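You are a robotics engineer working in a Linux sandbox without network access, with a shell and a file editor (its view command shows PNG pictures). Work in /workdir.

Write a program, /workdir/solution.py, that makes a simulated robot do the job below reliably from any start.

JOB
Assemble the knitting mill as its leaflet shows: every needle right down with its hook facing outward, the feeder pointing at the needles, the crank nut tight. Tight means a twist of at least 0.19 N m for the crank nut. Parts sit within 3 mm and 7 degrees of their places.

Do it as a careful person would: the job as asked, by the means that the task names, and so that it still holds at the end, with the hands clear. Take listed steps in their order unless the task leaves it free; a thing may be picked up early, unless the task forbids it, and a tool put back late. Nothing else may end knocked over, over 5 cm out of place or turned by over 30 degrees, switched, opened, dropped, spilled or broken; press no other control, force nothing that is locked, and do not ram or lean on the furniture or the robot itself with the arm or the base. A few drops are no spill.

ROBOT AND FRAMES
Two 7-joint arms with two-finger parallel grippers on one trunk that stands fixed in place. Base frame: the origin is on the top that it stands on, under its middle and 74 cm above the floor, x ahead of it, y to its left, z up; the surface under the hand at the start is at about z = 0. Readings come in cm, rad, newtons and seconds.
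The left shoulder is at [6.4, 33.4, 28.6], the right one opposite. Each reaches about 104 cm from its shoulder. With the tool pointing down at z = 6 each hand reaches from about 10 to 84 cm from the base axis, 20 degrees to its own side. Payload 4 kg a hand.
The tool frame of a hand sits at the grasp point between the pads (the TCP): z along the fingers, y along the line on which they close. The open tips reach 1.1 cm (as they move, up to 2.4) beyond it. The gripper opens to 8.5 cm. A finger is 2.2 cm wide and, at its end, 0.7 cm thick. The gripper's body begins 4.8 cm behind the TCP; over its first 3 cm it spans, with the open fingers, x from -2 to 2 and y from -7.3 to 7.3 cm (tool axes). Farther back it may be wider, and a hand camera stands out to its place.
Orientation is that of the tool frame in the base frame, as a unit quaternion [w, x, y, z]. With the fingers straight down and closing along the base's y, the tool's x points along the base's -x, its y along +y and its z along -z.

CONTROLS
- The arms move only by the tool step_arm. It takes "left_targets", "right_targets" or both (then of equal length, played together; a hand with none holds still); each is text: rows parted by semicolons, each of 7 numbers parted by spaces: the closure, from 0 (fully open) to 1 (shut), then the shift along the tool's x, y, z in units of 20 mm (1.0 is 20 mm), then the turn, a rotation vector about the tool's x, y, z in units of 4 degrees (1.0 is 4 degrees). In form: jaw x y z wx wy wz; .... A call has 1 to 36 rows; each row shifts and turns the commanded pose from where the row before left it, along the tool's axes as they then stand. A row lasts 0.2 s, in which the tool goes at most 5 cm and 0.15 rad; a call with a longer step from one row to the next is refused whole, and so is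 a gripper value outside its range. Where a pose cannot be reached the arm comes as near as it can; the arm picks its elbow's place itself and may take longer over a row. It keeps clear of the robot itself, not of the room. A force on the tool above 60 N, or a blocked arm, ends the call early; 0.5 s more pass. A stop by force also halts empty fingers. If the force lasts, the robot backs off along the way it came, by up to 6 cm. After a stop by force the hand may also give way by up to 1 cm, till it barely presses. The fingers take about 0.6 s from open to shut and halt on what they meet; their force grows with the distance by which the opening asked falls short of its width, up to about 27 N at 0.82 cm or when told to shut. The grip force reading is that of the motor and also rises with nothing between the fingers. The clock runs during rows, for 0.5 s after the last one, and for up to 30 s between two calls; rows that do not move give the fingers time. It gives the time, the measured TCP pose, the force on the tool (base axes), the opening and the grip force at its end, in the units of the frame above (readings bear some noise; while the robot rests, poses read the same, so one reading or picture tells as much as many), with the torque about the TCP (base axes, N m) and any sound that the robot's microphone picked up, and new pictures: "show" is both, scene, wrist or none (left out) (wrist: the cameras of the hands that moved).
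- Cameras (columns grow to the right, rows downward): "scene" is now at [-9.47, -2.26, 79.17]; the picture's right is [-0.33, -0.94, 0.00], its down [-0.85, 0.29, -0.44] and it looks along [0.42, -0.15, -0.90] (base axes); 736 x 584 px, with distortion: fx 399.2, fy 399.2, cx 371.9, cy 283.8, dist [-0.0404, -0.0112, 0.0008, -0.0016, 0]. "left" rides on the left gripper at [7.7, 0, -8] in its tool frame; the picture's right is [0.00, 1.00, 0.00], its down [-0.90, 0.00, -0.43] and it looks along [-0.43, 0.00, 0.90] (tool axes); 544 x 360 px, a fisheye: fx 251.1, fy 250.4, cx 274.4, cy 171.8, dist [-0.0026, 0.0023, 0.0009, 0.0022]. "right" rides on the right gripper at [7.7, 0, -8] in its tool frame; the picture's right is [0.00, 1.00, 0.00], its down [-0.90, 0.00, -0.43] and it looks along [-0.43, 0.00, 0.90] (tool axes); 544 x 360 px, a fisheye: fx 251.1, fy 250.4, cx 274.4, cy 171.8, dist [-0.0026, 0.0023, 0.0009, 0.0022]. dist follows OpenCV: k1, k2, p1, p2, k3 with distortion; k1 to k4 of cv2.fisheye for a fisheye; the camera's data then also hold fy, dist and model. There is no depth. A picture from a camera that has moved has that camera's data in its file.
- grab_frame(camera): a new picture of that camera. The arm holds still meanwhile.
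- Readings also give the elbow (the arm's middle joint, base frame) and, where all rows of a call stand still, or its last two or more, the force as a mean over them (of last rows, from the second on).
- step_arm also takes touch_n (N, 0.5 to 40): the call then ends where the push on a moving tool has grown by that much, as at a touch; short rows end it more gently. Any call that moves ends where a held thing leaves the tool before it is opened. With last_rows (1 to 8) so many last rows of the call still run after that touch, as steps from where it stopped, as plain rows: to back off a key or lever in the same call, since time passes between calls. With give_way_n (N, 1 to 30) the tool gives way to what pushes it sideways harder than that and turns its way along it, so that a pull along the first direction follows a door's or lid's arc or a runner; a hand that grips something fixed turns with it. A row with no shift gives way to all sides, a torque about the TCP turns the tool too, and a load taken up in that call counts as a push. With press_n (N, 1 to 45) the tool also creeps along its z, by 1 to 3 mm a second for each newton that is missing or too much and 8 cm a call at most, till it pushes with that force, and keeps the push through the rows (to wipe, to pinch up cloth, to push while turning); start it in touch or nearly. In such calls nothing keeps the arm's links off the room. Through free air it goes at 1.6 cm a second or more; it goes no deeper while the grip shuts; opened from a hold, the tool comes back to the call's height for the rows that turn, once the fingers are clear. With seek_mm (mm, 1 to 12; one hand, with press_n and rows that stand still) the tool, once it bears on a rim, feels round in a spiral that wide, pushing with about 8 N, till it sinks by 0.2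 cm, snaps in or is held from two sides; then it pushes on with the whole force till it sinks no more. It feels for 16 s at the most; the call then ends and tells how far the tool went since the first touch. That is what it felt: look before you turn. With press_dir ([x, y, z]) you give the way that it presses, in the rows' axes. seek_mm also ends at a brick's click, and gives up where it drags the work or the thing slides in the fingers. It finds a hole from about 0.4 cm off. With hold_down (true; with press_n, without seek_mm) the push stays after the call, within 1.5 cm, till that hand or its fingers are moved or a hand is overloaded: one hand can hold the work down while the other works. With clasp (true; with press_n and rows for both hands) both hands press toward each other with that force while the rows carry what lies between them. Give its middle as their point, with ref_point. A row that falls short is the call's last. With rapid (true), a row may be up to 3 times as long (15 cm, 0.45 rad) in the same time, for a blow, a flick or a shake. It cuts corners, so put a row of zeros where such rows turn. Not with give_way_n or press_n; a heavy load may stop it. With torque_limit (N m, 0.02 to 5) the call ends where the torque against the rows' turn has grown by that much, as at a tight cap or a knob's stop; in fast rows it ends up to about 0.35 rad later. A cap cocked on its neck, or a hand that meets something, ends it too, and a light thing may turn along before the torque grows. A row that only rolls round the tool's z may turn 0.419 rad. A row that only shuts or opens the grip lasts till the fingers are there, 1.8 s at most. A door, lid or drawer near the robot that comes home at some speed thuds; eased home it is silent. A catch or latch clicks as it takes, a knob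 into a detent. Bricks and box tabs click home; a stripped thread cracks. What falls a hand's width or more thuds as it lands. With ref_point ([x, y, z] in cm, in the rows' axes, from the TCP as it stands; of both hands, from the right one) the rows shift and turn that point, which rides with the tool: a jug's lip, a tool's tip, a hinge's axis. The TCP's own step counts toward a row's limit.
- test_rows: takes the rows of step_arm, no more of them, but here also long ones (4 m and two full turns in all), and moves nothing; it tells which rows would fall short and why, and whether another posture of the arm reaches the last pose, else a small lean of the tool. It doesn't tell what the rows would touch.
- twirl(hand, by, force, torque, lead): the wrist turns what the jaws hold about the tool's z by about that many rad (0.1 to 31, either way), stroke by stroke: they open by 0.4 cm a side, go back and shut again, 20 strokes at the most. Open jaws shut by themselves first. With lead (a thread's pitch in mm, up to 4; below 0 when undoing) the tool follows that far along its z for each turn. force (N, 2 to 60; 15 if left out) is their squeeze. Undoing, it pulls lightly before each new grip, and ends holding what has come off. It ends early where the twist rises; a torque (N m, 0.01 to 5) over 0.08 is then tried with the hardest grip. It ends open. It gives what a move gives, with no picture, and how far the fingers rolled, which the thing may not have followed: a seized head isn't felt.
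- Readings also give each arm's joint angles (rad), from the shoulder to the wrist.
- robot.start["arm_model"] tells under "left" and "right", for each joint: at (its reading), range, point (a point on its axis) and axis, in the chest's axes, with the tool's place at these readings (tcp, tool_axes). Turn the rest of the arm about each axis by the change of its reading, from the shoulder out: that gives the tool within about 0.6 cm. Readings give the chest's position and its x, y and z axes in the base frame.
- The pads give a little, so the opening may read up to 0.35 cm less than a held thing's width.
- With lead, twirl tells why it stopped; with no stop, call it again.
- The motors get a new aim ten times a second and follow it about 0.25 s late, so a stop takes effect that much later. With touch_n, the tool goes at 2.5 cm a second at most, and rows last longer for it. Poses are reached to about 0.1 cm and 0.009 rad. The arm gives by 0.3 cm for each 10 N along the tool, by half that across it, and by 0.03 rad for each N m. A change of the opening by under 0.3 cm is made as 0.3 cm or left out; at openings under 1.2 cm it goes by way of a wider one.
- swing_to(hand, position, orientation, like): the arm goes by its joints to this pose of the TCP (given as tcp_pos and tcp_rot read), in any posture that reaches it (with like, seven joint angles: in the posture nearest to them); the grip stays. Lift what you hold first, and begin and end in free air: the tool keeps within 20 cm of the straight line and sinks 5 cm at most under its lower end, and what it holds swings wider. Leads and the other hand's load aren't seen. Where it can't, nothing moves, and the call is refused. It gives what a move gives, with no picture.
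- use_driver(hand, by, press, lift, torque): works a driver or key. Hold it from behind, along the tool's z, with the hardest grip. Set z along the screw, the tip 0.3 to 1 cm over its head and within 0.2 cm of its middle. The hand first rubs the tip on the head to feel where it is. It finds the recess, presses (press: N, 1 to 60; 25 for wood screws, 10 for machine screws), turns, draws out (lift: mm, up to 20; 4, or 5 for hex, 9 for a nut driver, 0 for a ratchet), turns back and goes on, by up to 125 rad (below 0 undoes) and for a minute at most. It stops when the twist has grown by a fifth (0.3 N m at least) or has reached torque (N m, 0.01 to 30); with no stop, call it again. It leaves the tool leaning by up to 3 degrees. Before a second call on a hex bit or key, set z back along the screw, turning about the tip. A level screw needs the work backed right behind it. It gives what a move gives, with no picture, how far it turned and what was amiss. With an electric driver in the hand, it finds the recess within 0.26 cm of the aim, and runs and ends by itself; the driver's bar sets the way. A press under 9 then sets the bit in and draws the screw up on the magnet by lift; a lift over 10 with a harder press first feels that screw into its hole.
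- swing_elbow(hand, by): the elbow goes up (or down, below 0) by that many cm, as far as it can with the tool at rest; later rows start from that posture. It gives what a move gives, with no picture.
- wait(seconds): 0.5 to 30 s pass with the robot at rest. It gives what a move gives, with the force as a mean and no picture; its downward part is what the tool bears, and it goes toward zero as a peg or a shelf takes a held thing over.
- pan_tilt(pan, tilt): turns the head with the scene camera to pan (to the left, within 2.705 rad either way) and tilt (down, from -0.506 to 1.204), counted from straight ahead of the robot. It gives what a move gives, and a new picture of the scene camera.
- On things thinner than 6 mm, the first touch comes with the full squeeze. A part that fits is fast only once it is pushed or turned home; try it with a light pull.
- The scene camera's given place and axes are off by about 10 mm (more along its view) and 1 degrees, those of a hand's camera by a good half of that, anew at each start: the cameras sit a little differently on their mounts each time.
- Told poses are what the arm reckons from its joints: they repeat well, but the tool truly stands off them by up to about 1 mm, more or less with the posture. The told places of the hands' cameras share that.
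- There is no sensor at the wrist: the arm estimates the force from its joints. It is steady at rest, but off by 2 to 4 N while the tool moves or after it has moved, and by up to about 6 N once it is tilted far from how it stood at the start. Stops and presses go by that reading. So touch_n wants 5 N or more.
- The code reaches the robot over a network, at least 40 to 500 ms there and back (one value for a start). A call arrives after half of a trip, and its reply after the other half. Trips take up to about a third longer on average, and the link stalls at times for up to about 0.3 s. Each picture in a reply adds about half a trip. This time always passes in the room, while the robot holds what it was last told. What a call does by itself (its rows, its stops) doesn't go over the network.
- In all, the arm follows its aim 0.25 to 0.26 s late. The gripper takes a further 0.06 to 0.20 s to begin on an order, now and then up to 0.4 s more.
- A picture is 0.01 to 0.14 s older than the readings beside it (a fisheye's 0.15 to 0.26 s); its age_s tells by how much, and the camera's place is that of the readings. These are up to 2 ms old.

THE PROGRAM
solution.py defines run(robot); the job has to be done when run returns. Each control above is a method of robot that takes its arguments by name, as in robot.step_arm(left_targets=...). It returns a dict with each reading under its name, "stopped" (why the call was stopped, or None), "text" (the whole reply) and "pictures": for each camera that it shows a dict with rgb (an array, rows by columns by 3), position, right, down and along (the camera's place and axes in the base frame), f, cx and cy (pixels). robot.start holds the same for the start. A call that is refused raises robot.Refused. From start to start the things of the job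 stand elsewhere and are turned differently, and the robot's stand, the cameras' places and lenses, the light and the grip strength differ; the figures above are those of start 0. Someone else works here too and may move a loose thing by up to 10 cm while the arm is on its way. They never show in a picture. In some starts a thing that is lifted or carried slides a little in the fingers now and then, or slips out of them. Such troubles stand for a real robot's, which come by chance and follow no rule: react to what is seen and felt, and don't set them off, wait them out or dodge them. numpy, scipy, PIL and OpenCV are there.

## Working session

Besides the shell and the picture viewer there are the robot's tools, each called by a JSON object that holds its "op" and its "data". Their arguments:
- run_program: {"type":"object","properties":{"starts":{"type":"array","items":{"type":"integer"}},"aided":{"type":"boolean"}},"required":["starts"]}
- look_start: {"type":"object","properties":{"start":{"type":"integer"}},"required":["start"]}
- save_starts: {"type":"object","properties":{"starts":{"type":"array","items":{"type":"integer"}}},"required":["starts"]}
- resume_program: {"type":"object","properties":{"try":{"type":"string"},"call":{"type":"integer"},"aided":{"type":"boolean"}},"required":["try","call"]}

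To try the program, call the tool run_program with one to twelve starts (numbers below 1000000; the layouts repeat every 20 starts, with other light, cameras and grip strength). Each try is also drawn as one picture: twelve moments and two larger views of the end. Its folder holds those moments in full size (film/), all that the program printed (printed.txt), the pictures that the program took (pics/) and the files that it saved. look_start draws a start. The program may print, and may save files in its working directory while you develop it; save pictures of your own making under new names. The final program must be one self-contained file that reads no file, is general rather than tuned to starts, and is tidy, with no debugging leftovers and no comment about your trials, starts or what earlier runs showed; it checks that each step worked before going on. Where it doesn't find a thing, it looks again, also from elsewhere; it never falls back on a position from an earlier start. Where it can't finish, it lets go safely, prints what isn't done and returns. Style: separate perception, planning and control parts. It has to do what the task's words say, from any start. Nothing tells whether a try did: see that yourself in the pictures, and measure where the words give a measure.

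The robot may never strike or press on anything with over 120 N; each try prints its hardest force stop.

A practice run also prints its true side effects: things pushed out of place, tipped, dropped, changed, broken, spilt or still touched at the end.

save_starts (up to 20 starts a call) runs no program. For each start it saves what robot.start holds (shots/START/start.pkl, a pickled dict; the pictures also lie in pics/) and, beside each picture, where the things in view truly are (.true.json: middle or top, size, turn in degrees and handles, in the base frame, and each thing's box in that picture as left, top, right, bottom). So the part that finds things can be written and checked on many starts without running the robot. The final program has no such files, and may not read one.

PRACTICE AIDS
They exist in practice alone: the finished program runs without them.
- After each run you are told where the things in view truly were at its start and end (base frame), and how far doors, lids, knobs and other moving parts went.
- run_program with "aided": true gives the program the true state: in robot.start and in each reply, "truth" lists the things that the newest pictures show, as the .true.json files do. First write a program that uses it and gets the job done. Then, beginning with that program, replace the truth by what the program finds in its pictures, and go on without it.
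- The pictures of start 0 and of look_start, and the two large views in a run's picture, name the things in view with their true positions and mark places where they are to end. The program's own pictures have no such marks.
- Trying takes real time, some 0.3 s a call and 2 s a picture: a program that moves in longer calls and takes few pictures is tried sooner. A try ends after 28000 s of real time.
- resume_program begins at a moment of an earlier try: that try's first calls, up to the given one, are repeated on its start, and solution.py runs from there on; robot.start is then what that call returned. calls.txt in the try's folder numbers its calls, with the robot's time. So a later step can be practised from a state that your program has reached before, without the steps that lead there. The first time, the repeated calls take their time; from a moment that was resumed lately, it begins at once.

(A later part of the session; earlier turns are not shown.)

View /workdir/tmp/v042.png

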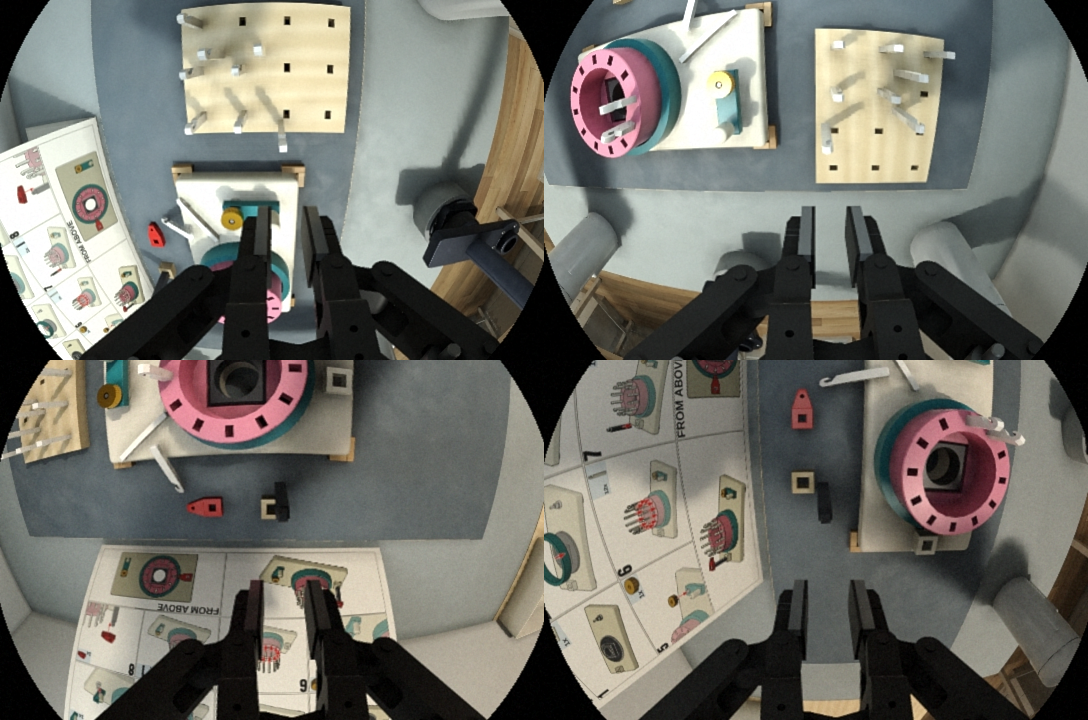

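```bash
cd /workdir && wc -l src/* && cat src/a_geometry.py src/b_kit.py
```

```text
  231 src/a_geometry.py
  196 src/b_kit.py
  478 src/c_perception.py
  214 src/d_planning.py
  172 src/e_control.py
   81 src/f_cell.py
  463 src/g_task.py
 1835 total
"""Assembles the knitting mill in the leaflet's order: cam ring, needle cylinder, crank, crank
nut, twelve needles, feeder mast, yarn feeder.

Parts are found by their colour and then measured by fitting their edges in the hand cameras'
pictures. A held part and its seat are measured in one picture, so that the arm's own errors drop
out; the last centimetres go by touch. Each step is checked before the next one begins.
"""
import re
from collections import Counter, namedtuple
from contextlib import suppress
from functools import cached_property, lru_cache
from itertools import chain, product

import cv2
import numpy as np
from scipy.ndimage import gaussian_filter1d
from scipy.optimize import least_squares
from scipy.spatial.transform import Rotation

# ======================================================================================
# Geometry. Lengths are in cm, angles in degrees, poses are 4 x 4 matrices.
# ======================================================================================

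UP = np.array([0.0, 0.0, 1.0])


def pose(position=(0, 0, 0), yaw=0.0):
    c, s = np.cos(np.radians(yaw)), np.sin(np.radians(yaw))
    x, y, z = position
    return np.array([[c, -s, 0, x], [s, c, 0, y], [0, 0, 1, z], [0, 0, 0, 1.0]])


def shift(x=0.0, y=0.0, z=0.0):
    return pose((x, y, z))


def raised(frame, by):
    return shift(z=by) @ frame


def twist(step):
    """The pose given by a shift (three numbers) and a rotation vector (three more)."""
    result = np.eye(4)
    result[:3, :3] = cv2.Rodrigues(np.radians(np.asarray(step[3:6], float)))[0]
    result[:3, 3] = step[:3]
    return result


def turn(x=0.0, y=0.0, z=0.0):
    return twist([0, 0, 0, x, y, z])


def untwist(frame):
    return np.r_[frame[:3, 3], np.degrees(Rotation.from_matrix(frame[:3, :3]).as_rotvec())]


def inverse(frame):
    result = np.eye(4)
    result[:3, :3] = frame[:3, :3].T
    result[:3, 3] = -frame[:3, :3].T @ frame[:3, 3]
    return result


def apply(frame, points):
    return np.asarray(points, float) @ frame[:3, :3].T + frame[:3, 3]


def from_axes(axes, position):
    """The pose with these three, not quite square, axes."""
    left, _, right = np.linalg.svd(np.array(axes, float).T)
    result = pose(position)
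    result[:3, :3] = left @ right
    return result


def yaw_of(frame):
    return np.degrees(np.arctan2(frame[1, 0] - frame[0, 1], frame[0, 0] + frame[1, 1]))


def tilt_of(frame):
    return np.degrees(np.arccos(np.clip(frame[2, 2], -1, 1)))


def wrap(angle, period=360.0):
    return (angle + period / 2) % period - period / 2


def unit(vectors):
    vectors = np.asarray(vectors, float)
    return vectors / np.maximum(np.linalg.norm(vectors, axis=-1, keepdims=True), 1e-12)


def distance(a, b):
    return float(np.linalg.norm(a[:3, 3] - b[:3, 3]))


def angle_between(a, b):
    return float(np.linalg.norm(untwist(inverse(a) @ b)[3:]))


def at_height(xy, z):
    return np.c_[xy, np.broadcast_to(z, len(xy))]


class Circle:
    def __init__(self, radius, centre=(0, 0)):
        self.radius, self.centre = radius, np.array(centre, float)

    def depth(self, xy):
        """How far points lie inside the outline."""
        return self.radius - np.linalg.norm(xy - self.centre, axis=-1)

    def points_at(self, angles):
        normals = np.c_[np.cos(angles), np.sin(angles)]
        return self.centre + self.radius * normals, normals

    def samples(self, spacing):
        """Points on the outline and their outward normals."""
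        count = max(8, int(round(2 * np.pi * self.radius / spacing / 4)) * 4)
        return self.points_at((np.arange(count) + 0.5) * 2 * np.pi / count)

    def contour(self, spacing):
        return self.samples(spacing)[0]

    def flanks(self, eye):
        """Where the outline's wall ends as seen from an eye."""
        away = eye[:2] - self.centre
        span = np.arccos(min(1.0, self.radius / max(np.linalg.norm(away), 1e-6)))
        return self.points_at(np.arctan2(away[1], away[0]) + np.array([-span, span]))[0]


class Polygon:
    """A convex outline, counterclockwise."""

    def __init__(self, corners):
        self.corners = np.array(corners, float)
        self.sides = np.roll(self.corners, -1, 0) - self.corners
        self.lengths = np.linalg.norm(self.sides, axis=1)
        self.normals = unit(self.sides[:, ::-1] * [1, -1])
        self.offsets = (self.normals * self.corners).sum(1)
        self.centre = self.corners.mean(0)
        self.radius = np.linalg.norm(self.corners - self.centre, axis=1).max()

    def depth(self, xy):
        return (self.offsets - xy @ self.normals.T).min(-1)

    def samples(self, spacing):
        counts = np.maximum(2, np.round(self.lengths / spacing)).astype(int)
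        spare = np.minimum(0.33, 0.8 * spacing / self.lengths)
        along = np.concatenate([np.linspace(s, 1 - s, n) for s, n in zip(spare, counts)])
        side = np.repeat(np.arange(len(counts)), counts)
        return self.corners[side] + along[:, None] * self.sides[side], self.normals[side]

    def contour(self, spacing):
        return np.vstack([self.corners, self.samples(spacing)[0]])

    def flanks(self, eye):
        facing = self.normals @ eye[:2] > self.offsets
        return self.corners[facing != np.roll(facing, 1)]


def rectangle(length, width, centre=(0, 0), yaw=0.0):
    corners = np.array([[-1, -1], [1, -1], [1, 1], [-1, 1]]) * [length / 2, width / 2]
    return Polygon(corners @ pose(yaw=yaw)[:2, :2].T + centre)


def square(side, centre=(0, 0)):
    return rectangle(side, side, centre)


class Prism:
    """An outline drawn up from one height to another, with holes right through. A blunt one stands
    for a rounded shape that shows no edges."""

    def __init__(self, outline, bottom, top, holes=(), blunt=False):
        self.outline, self.bottom, self.top = outline, bottom, top
        self.holes, self.blunt = holes, blunt

    def depth(self, points):
        """How far points lie inside; outside it is negative and no more than the true gap."""
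        depth = np.minimum(points[..., 2] - self.bottom, self.top - points[..., 2])
        depth = np.minimum(depth, self.outline.depth(points[..., :2]))
        for hole in self.holes:
            depth = np.minimum(depth, -hole.depth(points[..., :2]))
        return depth

    def hides(self, points, eye, margin):
        """Whether the lines of sight from the points to the eye come within a margin of it."""
        sight = eye - points
        slope = np.where(np.abs(sight[:, 2]) < 1e-9, 1e-9, sight[:, 2])
        levels = np.array([[self.bottom - margin], [self.top + margin]])
        slab = np.sort((levels - points[:, 2]) / slope, axis=0)
        flat = np.maximum((sight[:, :2] ** 2).sum(1), 1e-9)
        offset = self.outline.centre - points[:, :2]
        nearest = (offset * sight[:, :2]).sum(1) / flat
        chord = nearest ** 2 - ((offset ** 2).sum(1) - (self.outline.radius + 0.3) ** 2) / flat
        half = np.sqrt(np.maximum(chord, 0))
        first = np.maximum(np.maximum(slab[0], nearest - half), 0)
        last = np.minimum(np.minimum(slab[1], nearest + half), 1)
        crossing = first < last
        hidden = np.zeros(len(points), bool)
        if crossing.any():
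            steps = np.linspace(first[crossing], last[crossing], 18)[1:-1, :, None]
            trail = points[crossing] + steps * sight[crossing]
            hidden[crossing] = (self.depth(trail) > -margin).any(0)
        return hidden

    def edges(self, eye, spacing):
        """Points on the rims and flanks that an eye can tell apart, and their directions."""
        height = self.top - self.bottom
        for outline, outward in [(self.outline, 1)] + [(hole, -1) for hole in self.holes]:
            xy, normals = outline.samples(spacing)
            along = at_height(normals[:, ::-1] * [-1, 1], 0)
            for z, upward in ((self.top, 1), (self.bottom, -1)):
                points = at_height(xy, z)
                wall = outward * height * (unit(eye - points)[:, :2] * normals).sum(1) / spacing
                distinct = (wall > 0.7) | ((wall < 0.1) & (upward * (eye[2] - z) > 0))
                yield points[distinct], along[distinct]
        for xy in self.outline.flanks(eye):
            sight = unit(eye - [*xy, self.bottom + height / 2])
            count = int(height * np.hypot(sight[0], sight[1]) / spacing)
            levels = np.linspace(self.bottom, self.top, count + 1)[1:-1]
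            yield at_height(np.tile(xy, (len(levels), 1)), levels), np.tile(UP, (len(levels), 1))

    def surface(self, spacing):
        """Points on its walls."""
        xy = np.vstack([outline.contour(spacing) for outline in (self.outline, *self.holes)])
        levels = np.linspace(self.bottom, self.top, 2 + int((self.top - self.bottom) / spacing))
        return np.vstack([at_height(xy, z) for z in levels])


# ======================================================================================
# The kit. A part's frame lies on its underside, with z up as the part stands in the mill.
# ======================================================================================

Pinch = namedtuple("Pinch", "frame width bite effort")
Body = namedtuple("Body", "part place")
DOWN = turn(y=180)
SIDES = (turn(x=90), turn(x=-90))


def pinch(point, closing, width, bite, effort=0.0):
    """Where the pads take a part from above: the middle of their contact, the direction in which
    they close, the part's width there, how far the tips reach past, and how unwelcome it is."""
    return Pinch(pose(point, closing - 90) @ DOWN, width, bite, effort)


def wall_pinches(radius, z, width, bite):
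    return [pinch(apply(turn(z=angle), [radius, 0, z]), angle, width, bite)
            for angle in range(0, 360, 30)]


def end_pinches(point, length):
    """Pinches on the two ends of a part that has fallen on either of its sides."""
    return [Pinch(pose(point) @ side @ turn(z=-90) @ DOWN, length, 0.7, 0.0) for side in SIDES]


class Part:
    """A rigid shape. Marks are outlines seen on it, each with its height; period is the turn
    about z after which it looks the same. Spare pinches will do to move it but not to fit it;
    righting ones are for standing it up again."""

    def __init__(self, name, solids, marks=(), colour=None, period=360, pinches=(), spare=(),
                 righting=(), grain=0.6):
        self.name, self.solids, self.marks, self.colour = name, solids, marks, colour
        self.period, self.pinches, self.spare, self.righting = period, pinches, spare, righting
        self.cloud = np.vstack([solid.surface(grain) for solid in solids])
        self.middle = (self.cloud.min(0) + self.cloud.max(0)) / 2
        self.radius = np.linalg.norm(self.cloud - self.middle, axis=1).max()

    @cached_property
    def bulk(self):
        """Points spread through its first solid."""
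        wall = self.solids[0].surface(self.radius)
        ticks = np.linspace(wall.min(0), wall.max(0), 12)[1:-1].T
        points = np.array(list(product(*ticks)))
        return points[self.solids[0].depth(points) > 0.1]

    def resting(self, place, floor):
        """The place moved up or down until the part just touches a floor."""
        return raised(place, floor - apply(place, self.cloud)[:, 2].min())

    def depth(self, points):
        return np.max([solid.depth(points) for solid in self.solids], axis=0)

    def hides(self, points, eye, margin):
        sight = unit(eye - points)
        near = np.linalg.norm(np.cross(self.middle - points, sight), axis=1) < self.radius + 0.3
        hidden = np.zeros(len(points), bool)
        if near.any():
            hidden[near] = np.any([s.hides(points[near], eye, margin) for s in self.solids], axis=0)
        return hidden

    def edges(self, eye, spacing):
        found = [edge for solid in self.solids if not solid.blunt
                 for edge in solid.edges(eye, spacing)]
        for outline, z in self.marks:
            xy, normals = outline.samples(spacing)
            found.append((at_height(xy, z), at_height(normals[:, ::-1] * [-1, 1], 0)))
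        return [np.vstack(column) for column in zip(*found)]


def gap(first, second, enough=4.0):
    """The room between two bodies, negative where they overlap."""
    middles = [apply(place, part.middle) for part, place in (first, second)]
    if np.linalg.norm(middles[0] - middles[1]) > first.part.radius + second.part.radius + enough:
        return enough
    for (part, place), (other, where) in ((first, second), (second, first)):
        points = apply(inverse(where) @ place, part.cloud)
        points = points[((points - other.middle) ** 2).sum(1) < (other.radius + enough) ** 2]
        if len(points):
            enough = min(enough, -other.depth(points).max())
    return enough


def room(bodies, obstacles):
    return min((gap(body, obstacle) for body, obstacle in product(bodies, obstacles)), default=4.0)


BOARD_TOP = 1.1
BASE_HEIGHT = 3.2
SLOT_ANGLES = range(0, 360, 30)
SLOTS = [turn(z=angle) @ shift(4.81, 0, 2.1) for angle in SLOT_ANGLES]
RACK_HOLES = [pose((x, y, 0), -90) for x in (-6.75, -2.25, 2.25, 6.75) for y in (-5, 0, 5)]

# The base's frame lies on its top, in the middle of the disc, with the mast's socket toward +y.
SOCKET, SHAFT = (0, 9.19), (0, -12.78)
PEG = pose((0, 0, 8.5), -90)  # the feeder's place, from the mast's foot
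BASE = Part("base", [Prism(rectangle(14, 26.4, (0, -2.39)), -BASE_HEIGHT, 0, blunt=True),
                     Prism(rectangle(14.85, 27.03, (0, -2.39)), -2.0, -0.32),
                     Prism(Circle(5.78), 0.1, 0.42),
                     Prism(square(5.19), 0.42, 2.18),
                     Prism(square(4.4), 2.18, 2.44, blunt=True),
                     Prism(square(2.35, SOCKET), 0, 1.8, [square(1.31, SOCKET)]),
                     Prism(Circle(0.88, SHAFT), 0, 0.84),
                     Prism(square(1.0, SHAFT), 0.84, 1.85),
                     Prism(Circle(0.3, SHAFT), 1.85, 3.35)],
            marks=[(Circle(1.99), 2.44)], colour="cream", grain=0.8)
RING = Part("cam ring", [Prism(Circle(6.8), 0, 2.62, [Circle(5.86)])],
            colour="teal", period=0, pinches=wall_pinches(6.28, 1.8, 1.0, 0.85))
CYLINDER = Part("needle cylinder", [Prism(Circle(5.66), 0, 5.6, [Circle(3.89)]),
                                    Prism(Circle(4.7), 0, 2.0, [square(5.34)])],
                marks=[(rectangle(0.97, 0.67, slot[:2, 3], yaw_of(slot)), 5.6) for slot in SLOTS],
                colour="pink", period=90, pinches=wall_pinches(4.71, 4.4, 1.97, 1.2))
TUBE = Part("tube", [CYLINDER.solids[0], Prism(Circle(4.7), 0, 2.0, blunt=True)], period=0)
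CRANK = Part("crank", [Prism(rectangle(6.39, 2.13, (2.04, 0)), 0, 1.2, [square(1.14)]),
                       Prism(Circle(0.77, (4.48, 0)), 1.5, 4.0)],
             colour="teal", pinches=[pinch((0.2, 0, 0.75), 90, 2.18, 0.45)],
             spare=[pinch((2.0, 0, 0.75), 90, 2.18, 0.45), pinch((2.04, 0, 0.75), 0, 6.39, 0.45),
                    *(pinch((4.48, 0, 3.0), angle, 1.55, 1.0) for angle in range(0, 180, 45))],
             righting=end_pinches((2.04, 0, 0.6), 6.39))
NUT = Part("crank nut", [Prism(Circle(1.25), 0, 1.2, [Circle(0.34)])], colour="brass", period=0,
           pinches=[pinch((0, 0, 0.8), angle, 2.4, 0.42) for angle in range(0, 180, 30)],
           righting=end_pinches((0, 0, 0.6), 2.4))
NEEDLE = Part("needle", [Prism(rectangle(0.9, 0.6), 0.12, 7.7),
                         Prism(rectangle(0.66, 0.36), 0, 7.8, blunt=True)], grain=0.5,
              pinches=[pinch((0, 0, 6.3), 90, 0.6, 1.4), pinch((0, 0, 6.6), 0, 0.9, 1.2, 2.0)])
MAST = Part("feeder mast", [Prism(square(1.21), 0.12, 8.5), Prism(square(0.81), 8.5, 9.6),
                            Prism(square(0.5), 0, 9.8, blunt=True)], period=90,
            pinches=[pinch((0, 0, 7.0), angle, 1.2, 1.5) for angle in (0, 90)])
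FEEDER = Part("yarn feeder", [Prism(Polygon([(-1.07, -1.07), (1.05, -1.07), (3.16, -0.37),
                                             (3.16, 0.37), (1.05, 1.07), (-1.07, 1.07)]),
                                    0, 1.2, [square(0.92), Circle(0.24, (2.4, 0))])],
              colour="red", pinches=[pinch((0, 0, 0.75), 90, 2.18, 0.45)],
              spare=[pinch((1.05, 0, 0.75), 0, 4.23, 0.45)],
              righting=end_pinches((1.05, 0, 0.6), 4.23))
RACK = Part("needle rack", [Prism(rectangle(17.48, 13.97), 0, 1.95)], colour="wood", period=180,
            grain=1.0)
HOLDER = Part("mast holder", [Prism(square(2.38), 0, 1.8)])
MAST_IN_HOLDER = Part(HOLDER.name, HOLDER.solids + MAST.solids, colour="wood", period=90)
RODS = (NEEDLE, MAST)

# The base stands between stops on a board, and the leaflet leans back behind the board. The bounds
# are the two walls and the shelf with its lamp and brackets. All this is in the base's frame.
BOARD = Part("board", [Prism(rectangle(34.6, 80.6, (1.5, -3.2)), -4.3, -BASE_HEIGHT)], grain=4)
STOPS = Part("stops", [Prism(square(3.4, (x, y)), -BASE_HEIGHT, -2.0)
                       for x in (-6.7, 6.7) for y in (-15.1, 10.3)], grain=1.0)
TABLE = Part("table", [Prism(rectangle(80, 120), -8, -4.3)], grain=10)
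UNSEEN = Part("things not yet seen", [Prism(rectangle(46, 84, (-3, -3)), -4, 7)], grain=10)
LEAFLET = Part("leaflet", [Prism(rectangle(6, 52, (3, 0)), 0, 33)], grain=4)
LEAFLET_PLACE = shift(20.8, -6, -4.3) @ turn(y=23)
BOUNDS = Part("bounds", [Prism(rectangle(10, 130, (44, 0)), -5, 90),
                         Prism(rectangle(100, 10, (0, -64)), -5, 90),
                         Prism(rectangle(30, 160, (33, 10)), 63.5, 110),
                         Prism(rectangle(20, 160, (32, 10)), 61, 64),
                         Prism(rectangle(10, 160, (39, 10)), 51, 62)], grain=15)

# The robot's own columns, in its frame.
TRUNK = Part("trunk", [Prism(Circle(5.0, (6, side * 33)), 0, 20) for side in (1, -1)]
             + [Prism(Circle(7.0, (6, side * 33)), 20, 35) for side in (1, -1)]
             + [Prism(rectangle(22, 9, (-2, 0)), 0, 16), Prism(square(12, (-5, 0)), 16, 85)],
             grain=2)
# Wrist and camera, in the tool frame.
WRIST = Part("wrist", [Prism(Circle(4.7), -36, -9), Prism(rectangle(17, 5, (2, 0)), -12.5, -7.3)],
             grain=1.5)


def tip_reach(opening):
    """How far the fingertips reach beyond the TCP."""
    return np.sqrt(5.75 ** 2 - (opening / 2 - 0.57) ** 2) - 3.3


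@lru_cache(maxsize=None)
def fingers(opening):
    """The fingers and their links in the tool frame."""
    tip, inner = tip_reach(opening), opening / 2
    solids = [Prism(rectangle(4, 2 * min(inner + 4.6, 7.3)), -4.8, max(tip - 5.8, -4.7)),
              Prism(rectangle(4, 12.4 + 0.26 * opening), -10, -4.8)]
    steps = ((2.2, 0.7, 0.9, 0), (2.2, 1.2, 3.9, 0.9), (2.8, 3.1, 6.0, 3.9))
    for side, (width, thickness, back, front) in product((1, -1), steps):
        outline = rectangle(width, thickness, (0, side * (inner + thickness / 2)))
        solids.append(Prism(outline, tip - back, tip - front))
    return Part("fingers", solids, grain=0.8)


def hand(tool, opening):
    return [Body(fingers(round(opening, 1)), tool), Body(WRIST, tool)]


def link(start, end):
    """An arm's link between two joints."""
    along = unit(end - start)
    across = unit(np.cross(along, [1.0, 0.1, 0.0]))
    part = Part("link", [Prism(Circle(6.0), -4, np.linalg.norm(end - start) + 4)], grain=4)
    return Body(part, from_axes([across, np.cross(along, across), along], start))
```

```bash
cd /workdir && cat src/c_perception.py
```

```text
# ======================================================================================
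# Perception
# ======================================================================================

Fit = namedtuple("Fit", "place quality count")

# Hue from, hue to, least and greatest saturation, least brightness.
COLOURS = {"teal": (162, 200, 0.34, 1.0, 0.07), "pink": (322, 358, 0.2, 0.8, 0.12),
           "red": (356, 375, 0.46, 1.0, 0.15), "brass": (30, 58, 0.5, 1.0, 0.13),
           "wood": (24, 52, 0.2, 0.55, 0.14), "cream": (0, 360, 0.0, 0.24, 0.68)}
CREAM = np.array([1.05, 1.015, 0.935])

# How far a fit may go from its guess: along x, y, z in cm, about x, y, z in degrees.
FREE = (1.0, 1.0, 1.0, 8.0, 8.0, 15.0)
LEVEL = (1.0, 1.0, 0.3, 0.02, 0.02, 15.0)
FLAT = (1.0, 1.0, 0.01, 0.02, 0.02, 15.0)
FIRM = (0.03, 0.03, 0.01, 0.2, 0.2, 0.2)


def told_camera(picture):
    return from_axes([picture[key] for key in ("right", "down", "along")], picture["position"])


def unhidden(points, eye, bodies, margin=-0.03):
    """Which points an eye can see past the bodies."""
    shown = np.ones(len(points), bool)
    for part, place in bodies:
        back = inverse(place)
        shown[shown] = ~part.hides(apply(back, points[shown]), apply(back, eye), margin)
    return shown


class View:
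    """A picture with its camera's pose and, for a hand camera, the fingers in front of it."""

    def __init__(self, picture, camera, own_fingers=None, gains=1.0):
        self.picture, self.camera, self.fingers, self.gains = picture, camera, own_fingers, gains
        self.rgb = np.ascontiguousarray(picture["rgb"], np.float32) / 255
        self.light = self.rgb ** 2.2
        self.fisheye = picture["model"] == "fisheye"
        self.focal = np.array([picture["f"], picture["fy"]])
        self.centre = np.array([picture["cx"], picture["cy"]])

    @property
    def tool(self):
        return self.fingers.place

    @property
    def eye(self):
        return self.camera[:3, 3]

    def scale(self, point):
        """Pixels to the cm at a point."""
        return self.focal[0] / np.linalg.norm(point - self.eye)

    def project(self, points):
        local, k = apply(inverse(self.camera), points), self.picture["dist"]
        if self.fisheye:
            off_axis = np.maximum(np.linalg.norm(local[..., :2], axis=-1, keepdims=True), 1e-9)
            angle = np.arctan2(off_axis, local[..., 2:])
            flat = local[..., :2] / off_axis * angle * np.polyval([*k[::-1], 1], angle ** 2)
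        else:
            flat = local[..., :2] / np.maximum(local[..., 2:], 1e-6)
            spread = np.minimum((flat ** 2).sum(-1, keepdims=True), 2)
            flat = flat * np.polyval([k[4], k[1], k[0], 1], spread)
        return self.centre + self.focal * flat

    def gradients(self, points):
        """How the points' pixels change as they move along x, y and z."""
        moved = np.stack([self.project(points + step) for step in np.eye(3) / 100], -1)
        return (moved - self.project(points)[..., None]) * 100

    def ray(self, pixel):
        flat = (np.asarray(pixel) - self.centre) / self.focal
        angle = max(np.linalg.norm(flat), 1e-9)
        forward = angle / np.tan(angle) if self.fisheye else 1.0
        return self.camera[:3, :3] @ unit([*flat, forward])

    def meet(self, pixel, z):
        """Where a pixel's ray comes down to a height."""
        ray = self.ray(pixel)
        return self.eye + ray * (z - self.eye[2]) / ray[2]

    def shows(self, points, bodies):
        """Which points lie in the picture with none of the bodies, nor the hand, in front."""
        pixels = self.project(points)
        shown = np.all((pixels > 8) & (pixels < np.array(self.rgb.shape[1::-1]) - 9), axis=1)
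        shown &= np.linalg.norm((pixels - self.centre) / self.focal, axis=1) < 1.03
        if self.fingers:
            shown[shown] = unhidden(points[shown], self.eye, [self.fingers], 0.12)
        shown[shown] = unhidden(points[shown], self.eye, bodies)
        return shown

    def edges(self, part, place, others):
        """The visible edges of a part: points in its frame and their directions."""
        spacing = 3.5 / self.scale(apply(place, part.middle))
        local, along = part.edges(apply(inverse(place), self.eye), spacing)
        shown = self.shows(apply(place, local), [Body(part, place), *others])
        return local[shown], along[shown]

    def normals(self, place, local, along):
        """The pixels of edge points and the directions across the edges there."""
        pixels = self.project(apply(place, local))
        ahead = self.project(apply(place, local + along / 100))
        return pixels, unit(ahead - pixels)[:, ::-1] * [1, -1]

    @cached_property
    def hsv(self):
        balanced = self.rgb * np.float32(self.gains)
        return cv2.cvtColor(cv2.GaussianBlur(balanced, (0, 0), 0.6), cv2.COLOR_RGB2HSV)

    def sample(self, image, points, bodies):
        """An image's values at those of the points that show."""
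        columns, rows = np.round(self.project(points[self.shows(points, bodies)])).astype(int).T
        return image[rows, columns]

    def mask(self, colour, strictness):
        first, last, least, greatest, darkest = COLOURS[colour]
        hue, saturation, value = cv2.split(self.hsv)
        if colour == "cream":
            darkest *= strictness * np.percentile(value, 99)
        return (((hue - first) % 360 <= last - first) & (saturation >= strictness * least)
                & (saturation <= greatest) & (value > darkest))

    def patches(self, colour):
        """The middles and areas of a colour's patches, cut out more and less strictly."""
        for strictness in (1.0, 0.7, 1.3):
            mask = self.mask(colour, strictness).astype(np.uint8)
            mask = cv2.morphologyEx(mask, cv2.MORPH_CLOSE, np.ones((3, 3)))
            _, _, stats, middles = cv2.connectedComponentsWithStats(mask)
            yield from zip(middles[1:], stats[1:, cv2.CC_STAT_AREA])

    @cached_property
    def structure(self):
        soft = cv2.GaussianBlur(self.rgb, (0, 0), 0.9)
        across, down = (cv2.Sobel(soft, -1, *order) / 8 for order in ((1, 0), (0, 1)))
        return np.dstack([term.sum(2) for term in (across * across, across * down, down * down)])

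    def edginess(self, pixels, normals):
        """From 0 to 1, how much the picture looks like edges with these normals at the pixels."""
        xx, xy, yy = cv2.split(cv2.remap(self.structure, pixels.astype(np.float32), None,
                                         cv2.INTER_LINEAR))
        x, y = normals.T.astype(np.float32)
        across = np.maximum(xx * x * x + 2 * xy * x * y + yy * y * y, 0)
        strength = np.maximum(np.sqrt(across) - 1.5 * np.sqrt(np.maximum(xx + yy - across, 0)), 0)
        return strength / (strength + 0.025)

    def edge_offsets(self, pixels, normals, reach):
        """How far along their normals the picture's edges lie from the pixels (nan for none).
        Only in linear light does the steepest place lie on the true edge."""
        steps = np.arange(-reach - 1.5, reach + 1.51, 0.25)
        line = pixels[:, None] + steps[None, :, None] * normals[:, None]
        aside = 0.7 * normals[:, None, ::-1] * [1, -1]
        profile = sum(cv2.remap(self.light, (line + side).astype(np.float32), None, cv2.INTER_CUBIC)
                      for side in (aside, -aside)) / 2
        slope = 4 * np.linalg.norm(gaussian_filter1d(profile, 2.4, 1, 1, mode="nearest"), axis=2)
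        contrast = slope / np.sqrt(np.maximum(profile.mean(2), 0) + 0.01)
        before, middle, after = slope[:, :-2], slope[:, 1:-1], slope[:, 2:]
        peaks = (middle >= after) & (middle > before) & (contrast[:, 1:-1] > 0.022)
        nearness = np.exp(-0.5 * (steps[1:-1] / reach) ** 2) * (np.abs(steps[1:-1]) <= reach)
        merit = peaks * np.sqrt(contrast[:, 1:-1]) * nearness
        best = np.arange(len(pixels)), merit.argmax(1)
        bend = np.minimum(before[best] - 2 * middle[best] + after[best], -1e-9)
        offsets = steps[1:-1][best[1]] + 0.125 * (before[best] - after[best]) / bend
        return np.where(merit[best] > 0, offsets, np.nan)


def fit(view, part, guess, others, slack=FLAT, axes=None, focus=None, reaches=(4, 2.5, 1.5, 1.5)):
    """Moves a part until its edges lie on those in the picture. The slack is given along and
    about axes, by default the robot's at the part's middle. Edges near a focus count most. The
    quality is the share of the visible edge points that then lie on an edge."""
    axes = pose(apply(guess, part.middle)) if axes is None else axes
    stiffness = np.diag((0.8 / np.array(slack)) ** 2)
    step, place = np.zeros(6), guess
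    for round_, reach in enumerate(reaches):
        if round_ in (0, 2):
            local, along = view.edges(part, place, others)
        if len(local) < 6:
            return Fit(guess, 0.0, len(local))
        offsets = view.edge_offsets(*view.normals(place, local, along), reach)
        seen = np.isfinite(offsets)
        offsets, points = offsets[seen], apply(place, local[seen])
        normals = view.normals(place, local[seen], along[seen])[1]
        pull = np.einsum("ni,nij->nj", normals, view.gradients(points)) @ axes[:3, :3]
        slopes = np.c_[pull, np.radians(np.cross(apply(inverse(axes), points), pull))]
        weights = 1 if focus is None else 1 / (1 + ((points - focus) ** 2).sum(1) / 16)
        change = np.zeros(6)
        for scale in np.geomspace(reach, reach / 4, 8):
            weighted = slopes.T * weights / (1 + ((offsets - slopes @ change) / scale) ** 2)
            change = np.linalg.solve(weighted @ slopes + stiffness,
                                     weighted @ offsets - stiffness @ step)
        step = step + change
        place = axes @ twist(step) @ inverse(axes) @ guess
    return Fit(place, np.sum(np.abs(offsets - slopes @ change) < 0.7) / len(local), len(local))


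def search(view, part, places, others, radius):
    """The place, within a radius of one of these, that best matches the edges in the picture, and
    its score."""
    scale = view.scale(apply(places[0], part.middle))
    ticks = np.linspace(-radius, radius, 2 * int(np.ceil(radius * scale / 1.6)) + 1)
    grid = np.array([xy for xy in product(ticks, ticks) if np.hypot(*xy) <= radius * 1.01])
    best = places[0], 0.0
    for place in places:
        local, along = view.edges(part, place, others)
        if len(local) < 6:
            continue
        sparse = slice(None, None, 1 + len(local) // 200)
        local, along = local[sparse], along[sparse]
        pixels, normals = view.normals(place, local, along)
        moves = view.gradients(apply(place, local))[:, :, :2]
        spots = pixels + (grid @ moves.reshape(-1, 2).T).reshape(len(grid), -1, 2)
        scores = view.edginess(spots, normals).sum(1) / (len(local) + 5)
        if scores.max() > best[1]:
            best = shift(*grid[scores.argmax()]) @ place, scores.max()
    return best


def swivelled(part, place, rotation):
    """A place turned about the part's middle."""
    middle = apply(place, part.middle)
    return pose(middle) @ rotation @ pose(-middle) @ place


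def spun(part, place, yaws):
    return [swivelled(part, place, turn(z=yaw)) for yaw in yaws]


def upright(place):
    return place[2, 2] > 0.7


def yaws_to_try(view, part, place):
    period = max(part.period, 1) if upright(place) else 360
    step = np.degrees(3.5 / (part.radius * view.scale(apply(place, part.middle))))
    return wrap(np.arange(0, period, np.clip(step, 3, 15)), period)


def colour_share(view, part, place, others):
    """The share of the part's visible bulk that has its colour in the picture."""
    eye = apply(inverse(place), view.eye)
    hidden = [solid.hides(part.bulk, eye, -0.03) for solid in part.solids[1:] if solid.top > 5]
    points = apply(place, part.bulk[~np.any(hidden, axis=0)] if hidden else part.bulk)
    coloured = view.sample(view.mask(part.colour, 0.8), points, others)
    return coloured.sum() / max(len(coloured), 1)


def white_balance(views, base):
    """The gains for a camera's colours that make the base's top look cream."""
    points = apply(base, [(x, y, 0) for x in (-6, -4, 4, 6) for y in (-14, -12, -10, -8, 8, 10)])
    colours = np.vstack([view.sample(view.rgb, points, []) for view in views])
    colours = colours[(colours.min(1) > 0.3) & (colours.max(1) < 0.96)]
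    if len(colours) < 8:
        return 1.0
    return np.median(CREAM * colours.mean(1, keepdims=True) / colours, axis=0)


class Scene:
    """Where the base and the other things are believed to be."""

    def __init__(self):
        self.base = None
        self.things = {}

    def fixtures(self):
        if self.base is None:
            return {}
        fixed = {part.name: Body(part, self.base) for part in (TABLE, BOARD, STOPS, BASE)}
        return {**fixed, LEAFLET.name: Body(LEAFLET, self.base @ LEAFLET_PLACE)}

    def __getitem__(self, name):
        return {**self.fixtures(), **self.things}[name]

    def note(self, name, part, place):
        """Takes in a new measurement. If the board has been shifted, all on it went along."""
        if part is not BASE:
            self.things[name] = Body(part, place)
            return
        if self.base is not None and distance(self.base, place) > 0.6:
            moved = place @ inverse(self.base)
            self.things = {key: Body(body.part, moved @ body.place)
                           for key, body in self.things.items()}
        self.base = place

    def bodies(self, *without):
        known = {**self.fixtures(), **self.things}
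        return [body for name, body in known.items() if name not in without]

    def screens(self, *without):
        """The bodies that can hide something from a camera."""
        return self.bodies(TABLE.name, BOARD.name, *without)

    def admits(self, point, eye):
        """Whether a point is over the table, and not a picture on the leaflet."""
        if self.base is None:
            return True
        return (TABLE.solids[0].outline.depth(apply(inverse(self.base), point)[:2]) > 0
                and unhidden(point[None], eye, [self[LEAFLET.name]])[0])

    def settled(self, part, place):
        """A part's place once it is laid flat on what is under it."""
        axis = np.abs(place[2, :3]).argmax()
        upward = place[:3, axis] * np.sign(place[2, axis])
        place = swivelled(part, place, turn(*np.degrees(np.cross(upward, UP))))
        return part.resting(place, self.floor(apply(place, part.bulk.mean(0)), part.name))

    def floor(self, point, *without):
        """The height of the flat top under a point."""
        tops = [place[2, 3] + part.solids[0].top for part, place in self.bodies(*without)
                if part is TABLE or part in (BOARD, BASE, RACK, CRANK) and upright(place)
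                and part.solids[0].outline.depth(apply(inverse(place), point)[:2]) > 0]
        return max(tops, default=BOARD_TOP)


def leans(place):
    return np.abs(place[2, :3]).max() < np.cos(np.radians(4))


def merit(found):
    return found.quality * found.count / (found.count + 10)


def guesses(view, part, scene):
    """Rough places for a part, from the patches of its colour that have about its size."""
    core = part.bulk.mean(0)
    rise = core[2] - part.cloud[:, 2].min()
    places = []
    for pixel, area in view.patches(part.colour):
        if area < 12 or view.ray(pixel)[2] > -0.3:
            continue
        floors = {scene.floor(view.meet(pixel, z + rise), part.name) for z in (BOARD_TOP, 4, 6)}
        for middle in (view.meet(pixel, floor + rise) for floor in floors):
            guess = pose(middle - core)
            outline = cv2.convexHull(view.project(apply(guess, part.bulk)).astype(np.float32))
            if (0.12 < area / cv2.contourArea(outline) < 2.8 and scene.admits(middle, view.eye)
                    and all(distance(guess, place) > 0.5 + part.radius / 8 for place in places)):
                places.append(guess)
    return places


def squared(view, place, others, slack):
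    """Fits the cylinder. Its slots repeat every 30 degrees, its square hole only every 90."""
    place = fit(view, CYLINDER, place, others, slack).place
    return max((fit(view, CYLINDER, place @ turn(z=yaw), others, slack, reaches=(1.5,))
                for yaw in (0, 30, -30)), key=merit)


def measure_round(view, part, guess, others, radius):
    """Fits the ring or the cylinder, which may lean on something: first the rims, then the turn."""
    rims = TUBE if part is CYLINDER else part
    tilts = [turn(z=heading) @ turn(x=tilt) @ turn(z=-heading)
             for tilt, step in ((0, 360), (9, 45), (18, 30)) for heading in range(0, 360, step)]
    starts = [search(view, rims, [swivelled(part, guess, tilt)], others, radius) for tilt in tilts]
    starts.sort(key=lambda start: -start[1])
    found = max((fit(view, rims, place, others, FREE, reaches=(6, 4, 2.5, 1.5, 1.5))
                 for place, _ in starts[:4]), key=merit)
    if part is CYLINDER:
        turns = [found.place @ turn(z=yaw) for yaw in range(0, 30, 2)]
        found = squared(view, search(view, part, turns, others, 0.2)[0], others, FREE)
    return found


def measure(view, part, guess, others, radius):
    """Fits a part that lies within a radius of the guess, turned any way."""
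    if part in (RING, CYLINDER):
        return measure_round(view, part, guess, others, radius)
    guess, _ = search(view, part, spun(part, guess, yaws_to_try(view, part, guess)), others, radius)
    return fit(view, part, guess, others, LEVEL)


def find(view, part, scene, fallen=False):
    """All places in the picture where the part may be, the best first."""
    others = scene.screens(part.name)
    places = guesses(view, part, scene)
    if fallen and part.righting:
        places += [scene.settled(part, swivelled(part, place, side))
                   for place in places for side in SIDES]
    fits = [measure(view, part, place, others, 0.8 + 0.25 * part.radius) for place in places]
    return sorted((found for found in fits if found.quality > 0.3
                   and colour_share(view, part, found.place, others) > 0.4
                   and room([Body(part, found.place)], others) > -0.45),
                  key=merit, reverse=True)


def track(view, scene, name, radius, others=(), focus=None):
    """Fits a known thing again near where it was."""
    part, guess = scene[name]
    others = [*scene.screens(name), *others]
    guess, _ = search(view, part, [guess], others, radius)
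    return fit(view, part, guess, others, FLAT, focus=focus)


def refit(view, scene, name, guess):
    """Fits a loose part from close by. It is taken to lie flat unless it clearly leans."""
    part, others = scene[name].part, scene.screens(name)
    yaws = (0, -3, 3, -6, 6) if part.period or not upright(guess) else (0,)
    fits = []
    for place, slack in ((scene.settled(part, guess), FLAT), (guess, FREE)):
        place, _ = search(view, part, spun(part, place, yaws), others, 1.0)
        fits.append(squared(view, place, others, slack) if part is CYLINDER
                    else fit(view, part, place, others, slack))
    flat, free = fits
    differs = leans(free.place) or distance(free.place, flat.place) > 0.6
    return free if differs and free.quality > flat.quality + 0.05 else flat


def seated(view, scene, name):
    """Whether the picture shows a part in the place where it was put."""
    part, place = scene[name]
    found = fit(view, part, place, scene.screens(name), (0.1, 0.1, 0.5, 2, 2, 3), place)
    miss = found.place[:3, 3] - place[:3, 3]
    return found.quality > 0.4 and np.linalg.norm(miss[:2]) < 0.3 and miss[2] < 0.6


def sag(view, scene):
    """How far the feeder is from its place because the mast leans in its socket."""
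    mast, others = scene[MAST.name].place, scene.screens(FEEDER.name, MAST.name)
    foot = track(view, scene, BASE.name, 0.4, focus=mast[:3, 3]).place @ shift(*SOCKET)
    fits = [fit(view, FEEDER, foot @ turn(x=lean) @ PEG, others, (0.03, 0.03, 0.02, 3, 3, 3), foot)
            for lean in (0, 1.5, 3)]
    return (max(fits, key=merit).place - foot @ PEG)[:3, 3] * [1, 1, 0]


def held(view, load, contact):
    """The place of the part between the fingers, or None. It may have slid down or along the pads,
    or pivoted on them. Of a rod, the camera can tell only how it stands across the pads."""
    part, axes, place = load.part, view.tool @ contact, view.tool @ load.place
    if part in RODS:
        found = fit(view, part, place, [], (0.01, 0.05, 0.01, 0.7, 0.05, 0.3), axes)
        return found.place if merit(found) > 0.25 else place

    def scored(along, down, angle):
        slack = (0.1, 0.05, 0.05, 0.7, 1.0, 5.0 if part in (RING, CYLINDER) else 1.0)
        guess = raised(axes @ shift(x=along) @ turn(y=angle) @ inverse(axes) @ place, -down)
        found = fit(view, part, guess, [], slack, axes)
        return found.quality - 0.05 * np.hypot(along, down) - 0.005 * abs(angle), found.place

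    quality, unmoved = scored(0, 0, 0)
    if quality >= 0.8:
        return unmoved
    slips = product((0, -0.3, 0.3, -0.6, 0.6), (0, 0.2, 0.4, 0.6, 0.9), (0, -4, 4, -8, 8))
    choices = [(quality + 0.12, unmoved), *(scored(*slip) for slip in slips)]
    quality, place = max(choices, key=lambda choice: choice[0])
    return place if quality > 0.4 else None


def sight_base(view, guess):
    """Fits the base in the picture of a camera that is only roughly known."""
    starts = [search(view, BASE, spun(BASE, raised(guess, rise), (0, -3, 3)), [], 3.5)[0]
              for rise in (0, -1, 1)]
    fits, reaches = [], (7, 4, 2.5, 1.5, 1.5)
    for place in starts:
        for _ in range(2):
            found = fit(view, BASE, place, [Body(STOPS, place)], FREE, reaches=reaches)
            place = found.place
        fits.append(found)
    return max(fits, key=merit)


def camera_mount(views, sightings, mount):
    """Where a camera sits on its hand, and where the base stands, from fits of the base in views
    with the hand turned in different ways. The base's known height fixes the camera's."""
    relative = [inverse(view.camera) @ place for view, place in zip(views, sightings)]

    def unpack(x):
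        return mount @ twist(x[:6]), pose((x[6], x[7], BOARD_TOP + BASE_HEIGHT), x[8])

    def misfit(x):
        new_mount, base = unpack(x)
        errors = [untwist(inverse(base) @ view.tool @ new_mount @ seen) / ([0.04] * 3 + [0.25] * 3)
                  for view, seen in zip(views, relative)]
        return np.r_[np.ravel(errors), x[:6] / ([0.6] * 3 + [0.7] * 3)]

    first = [0] * 6 + [*sightings[0][:2, 3], yaw_of(sightings[0])]
    result = least_squares(misfit, first, loss="soft_l1")
    return *unpack(result.x), np.abs(result.fun).max()
```

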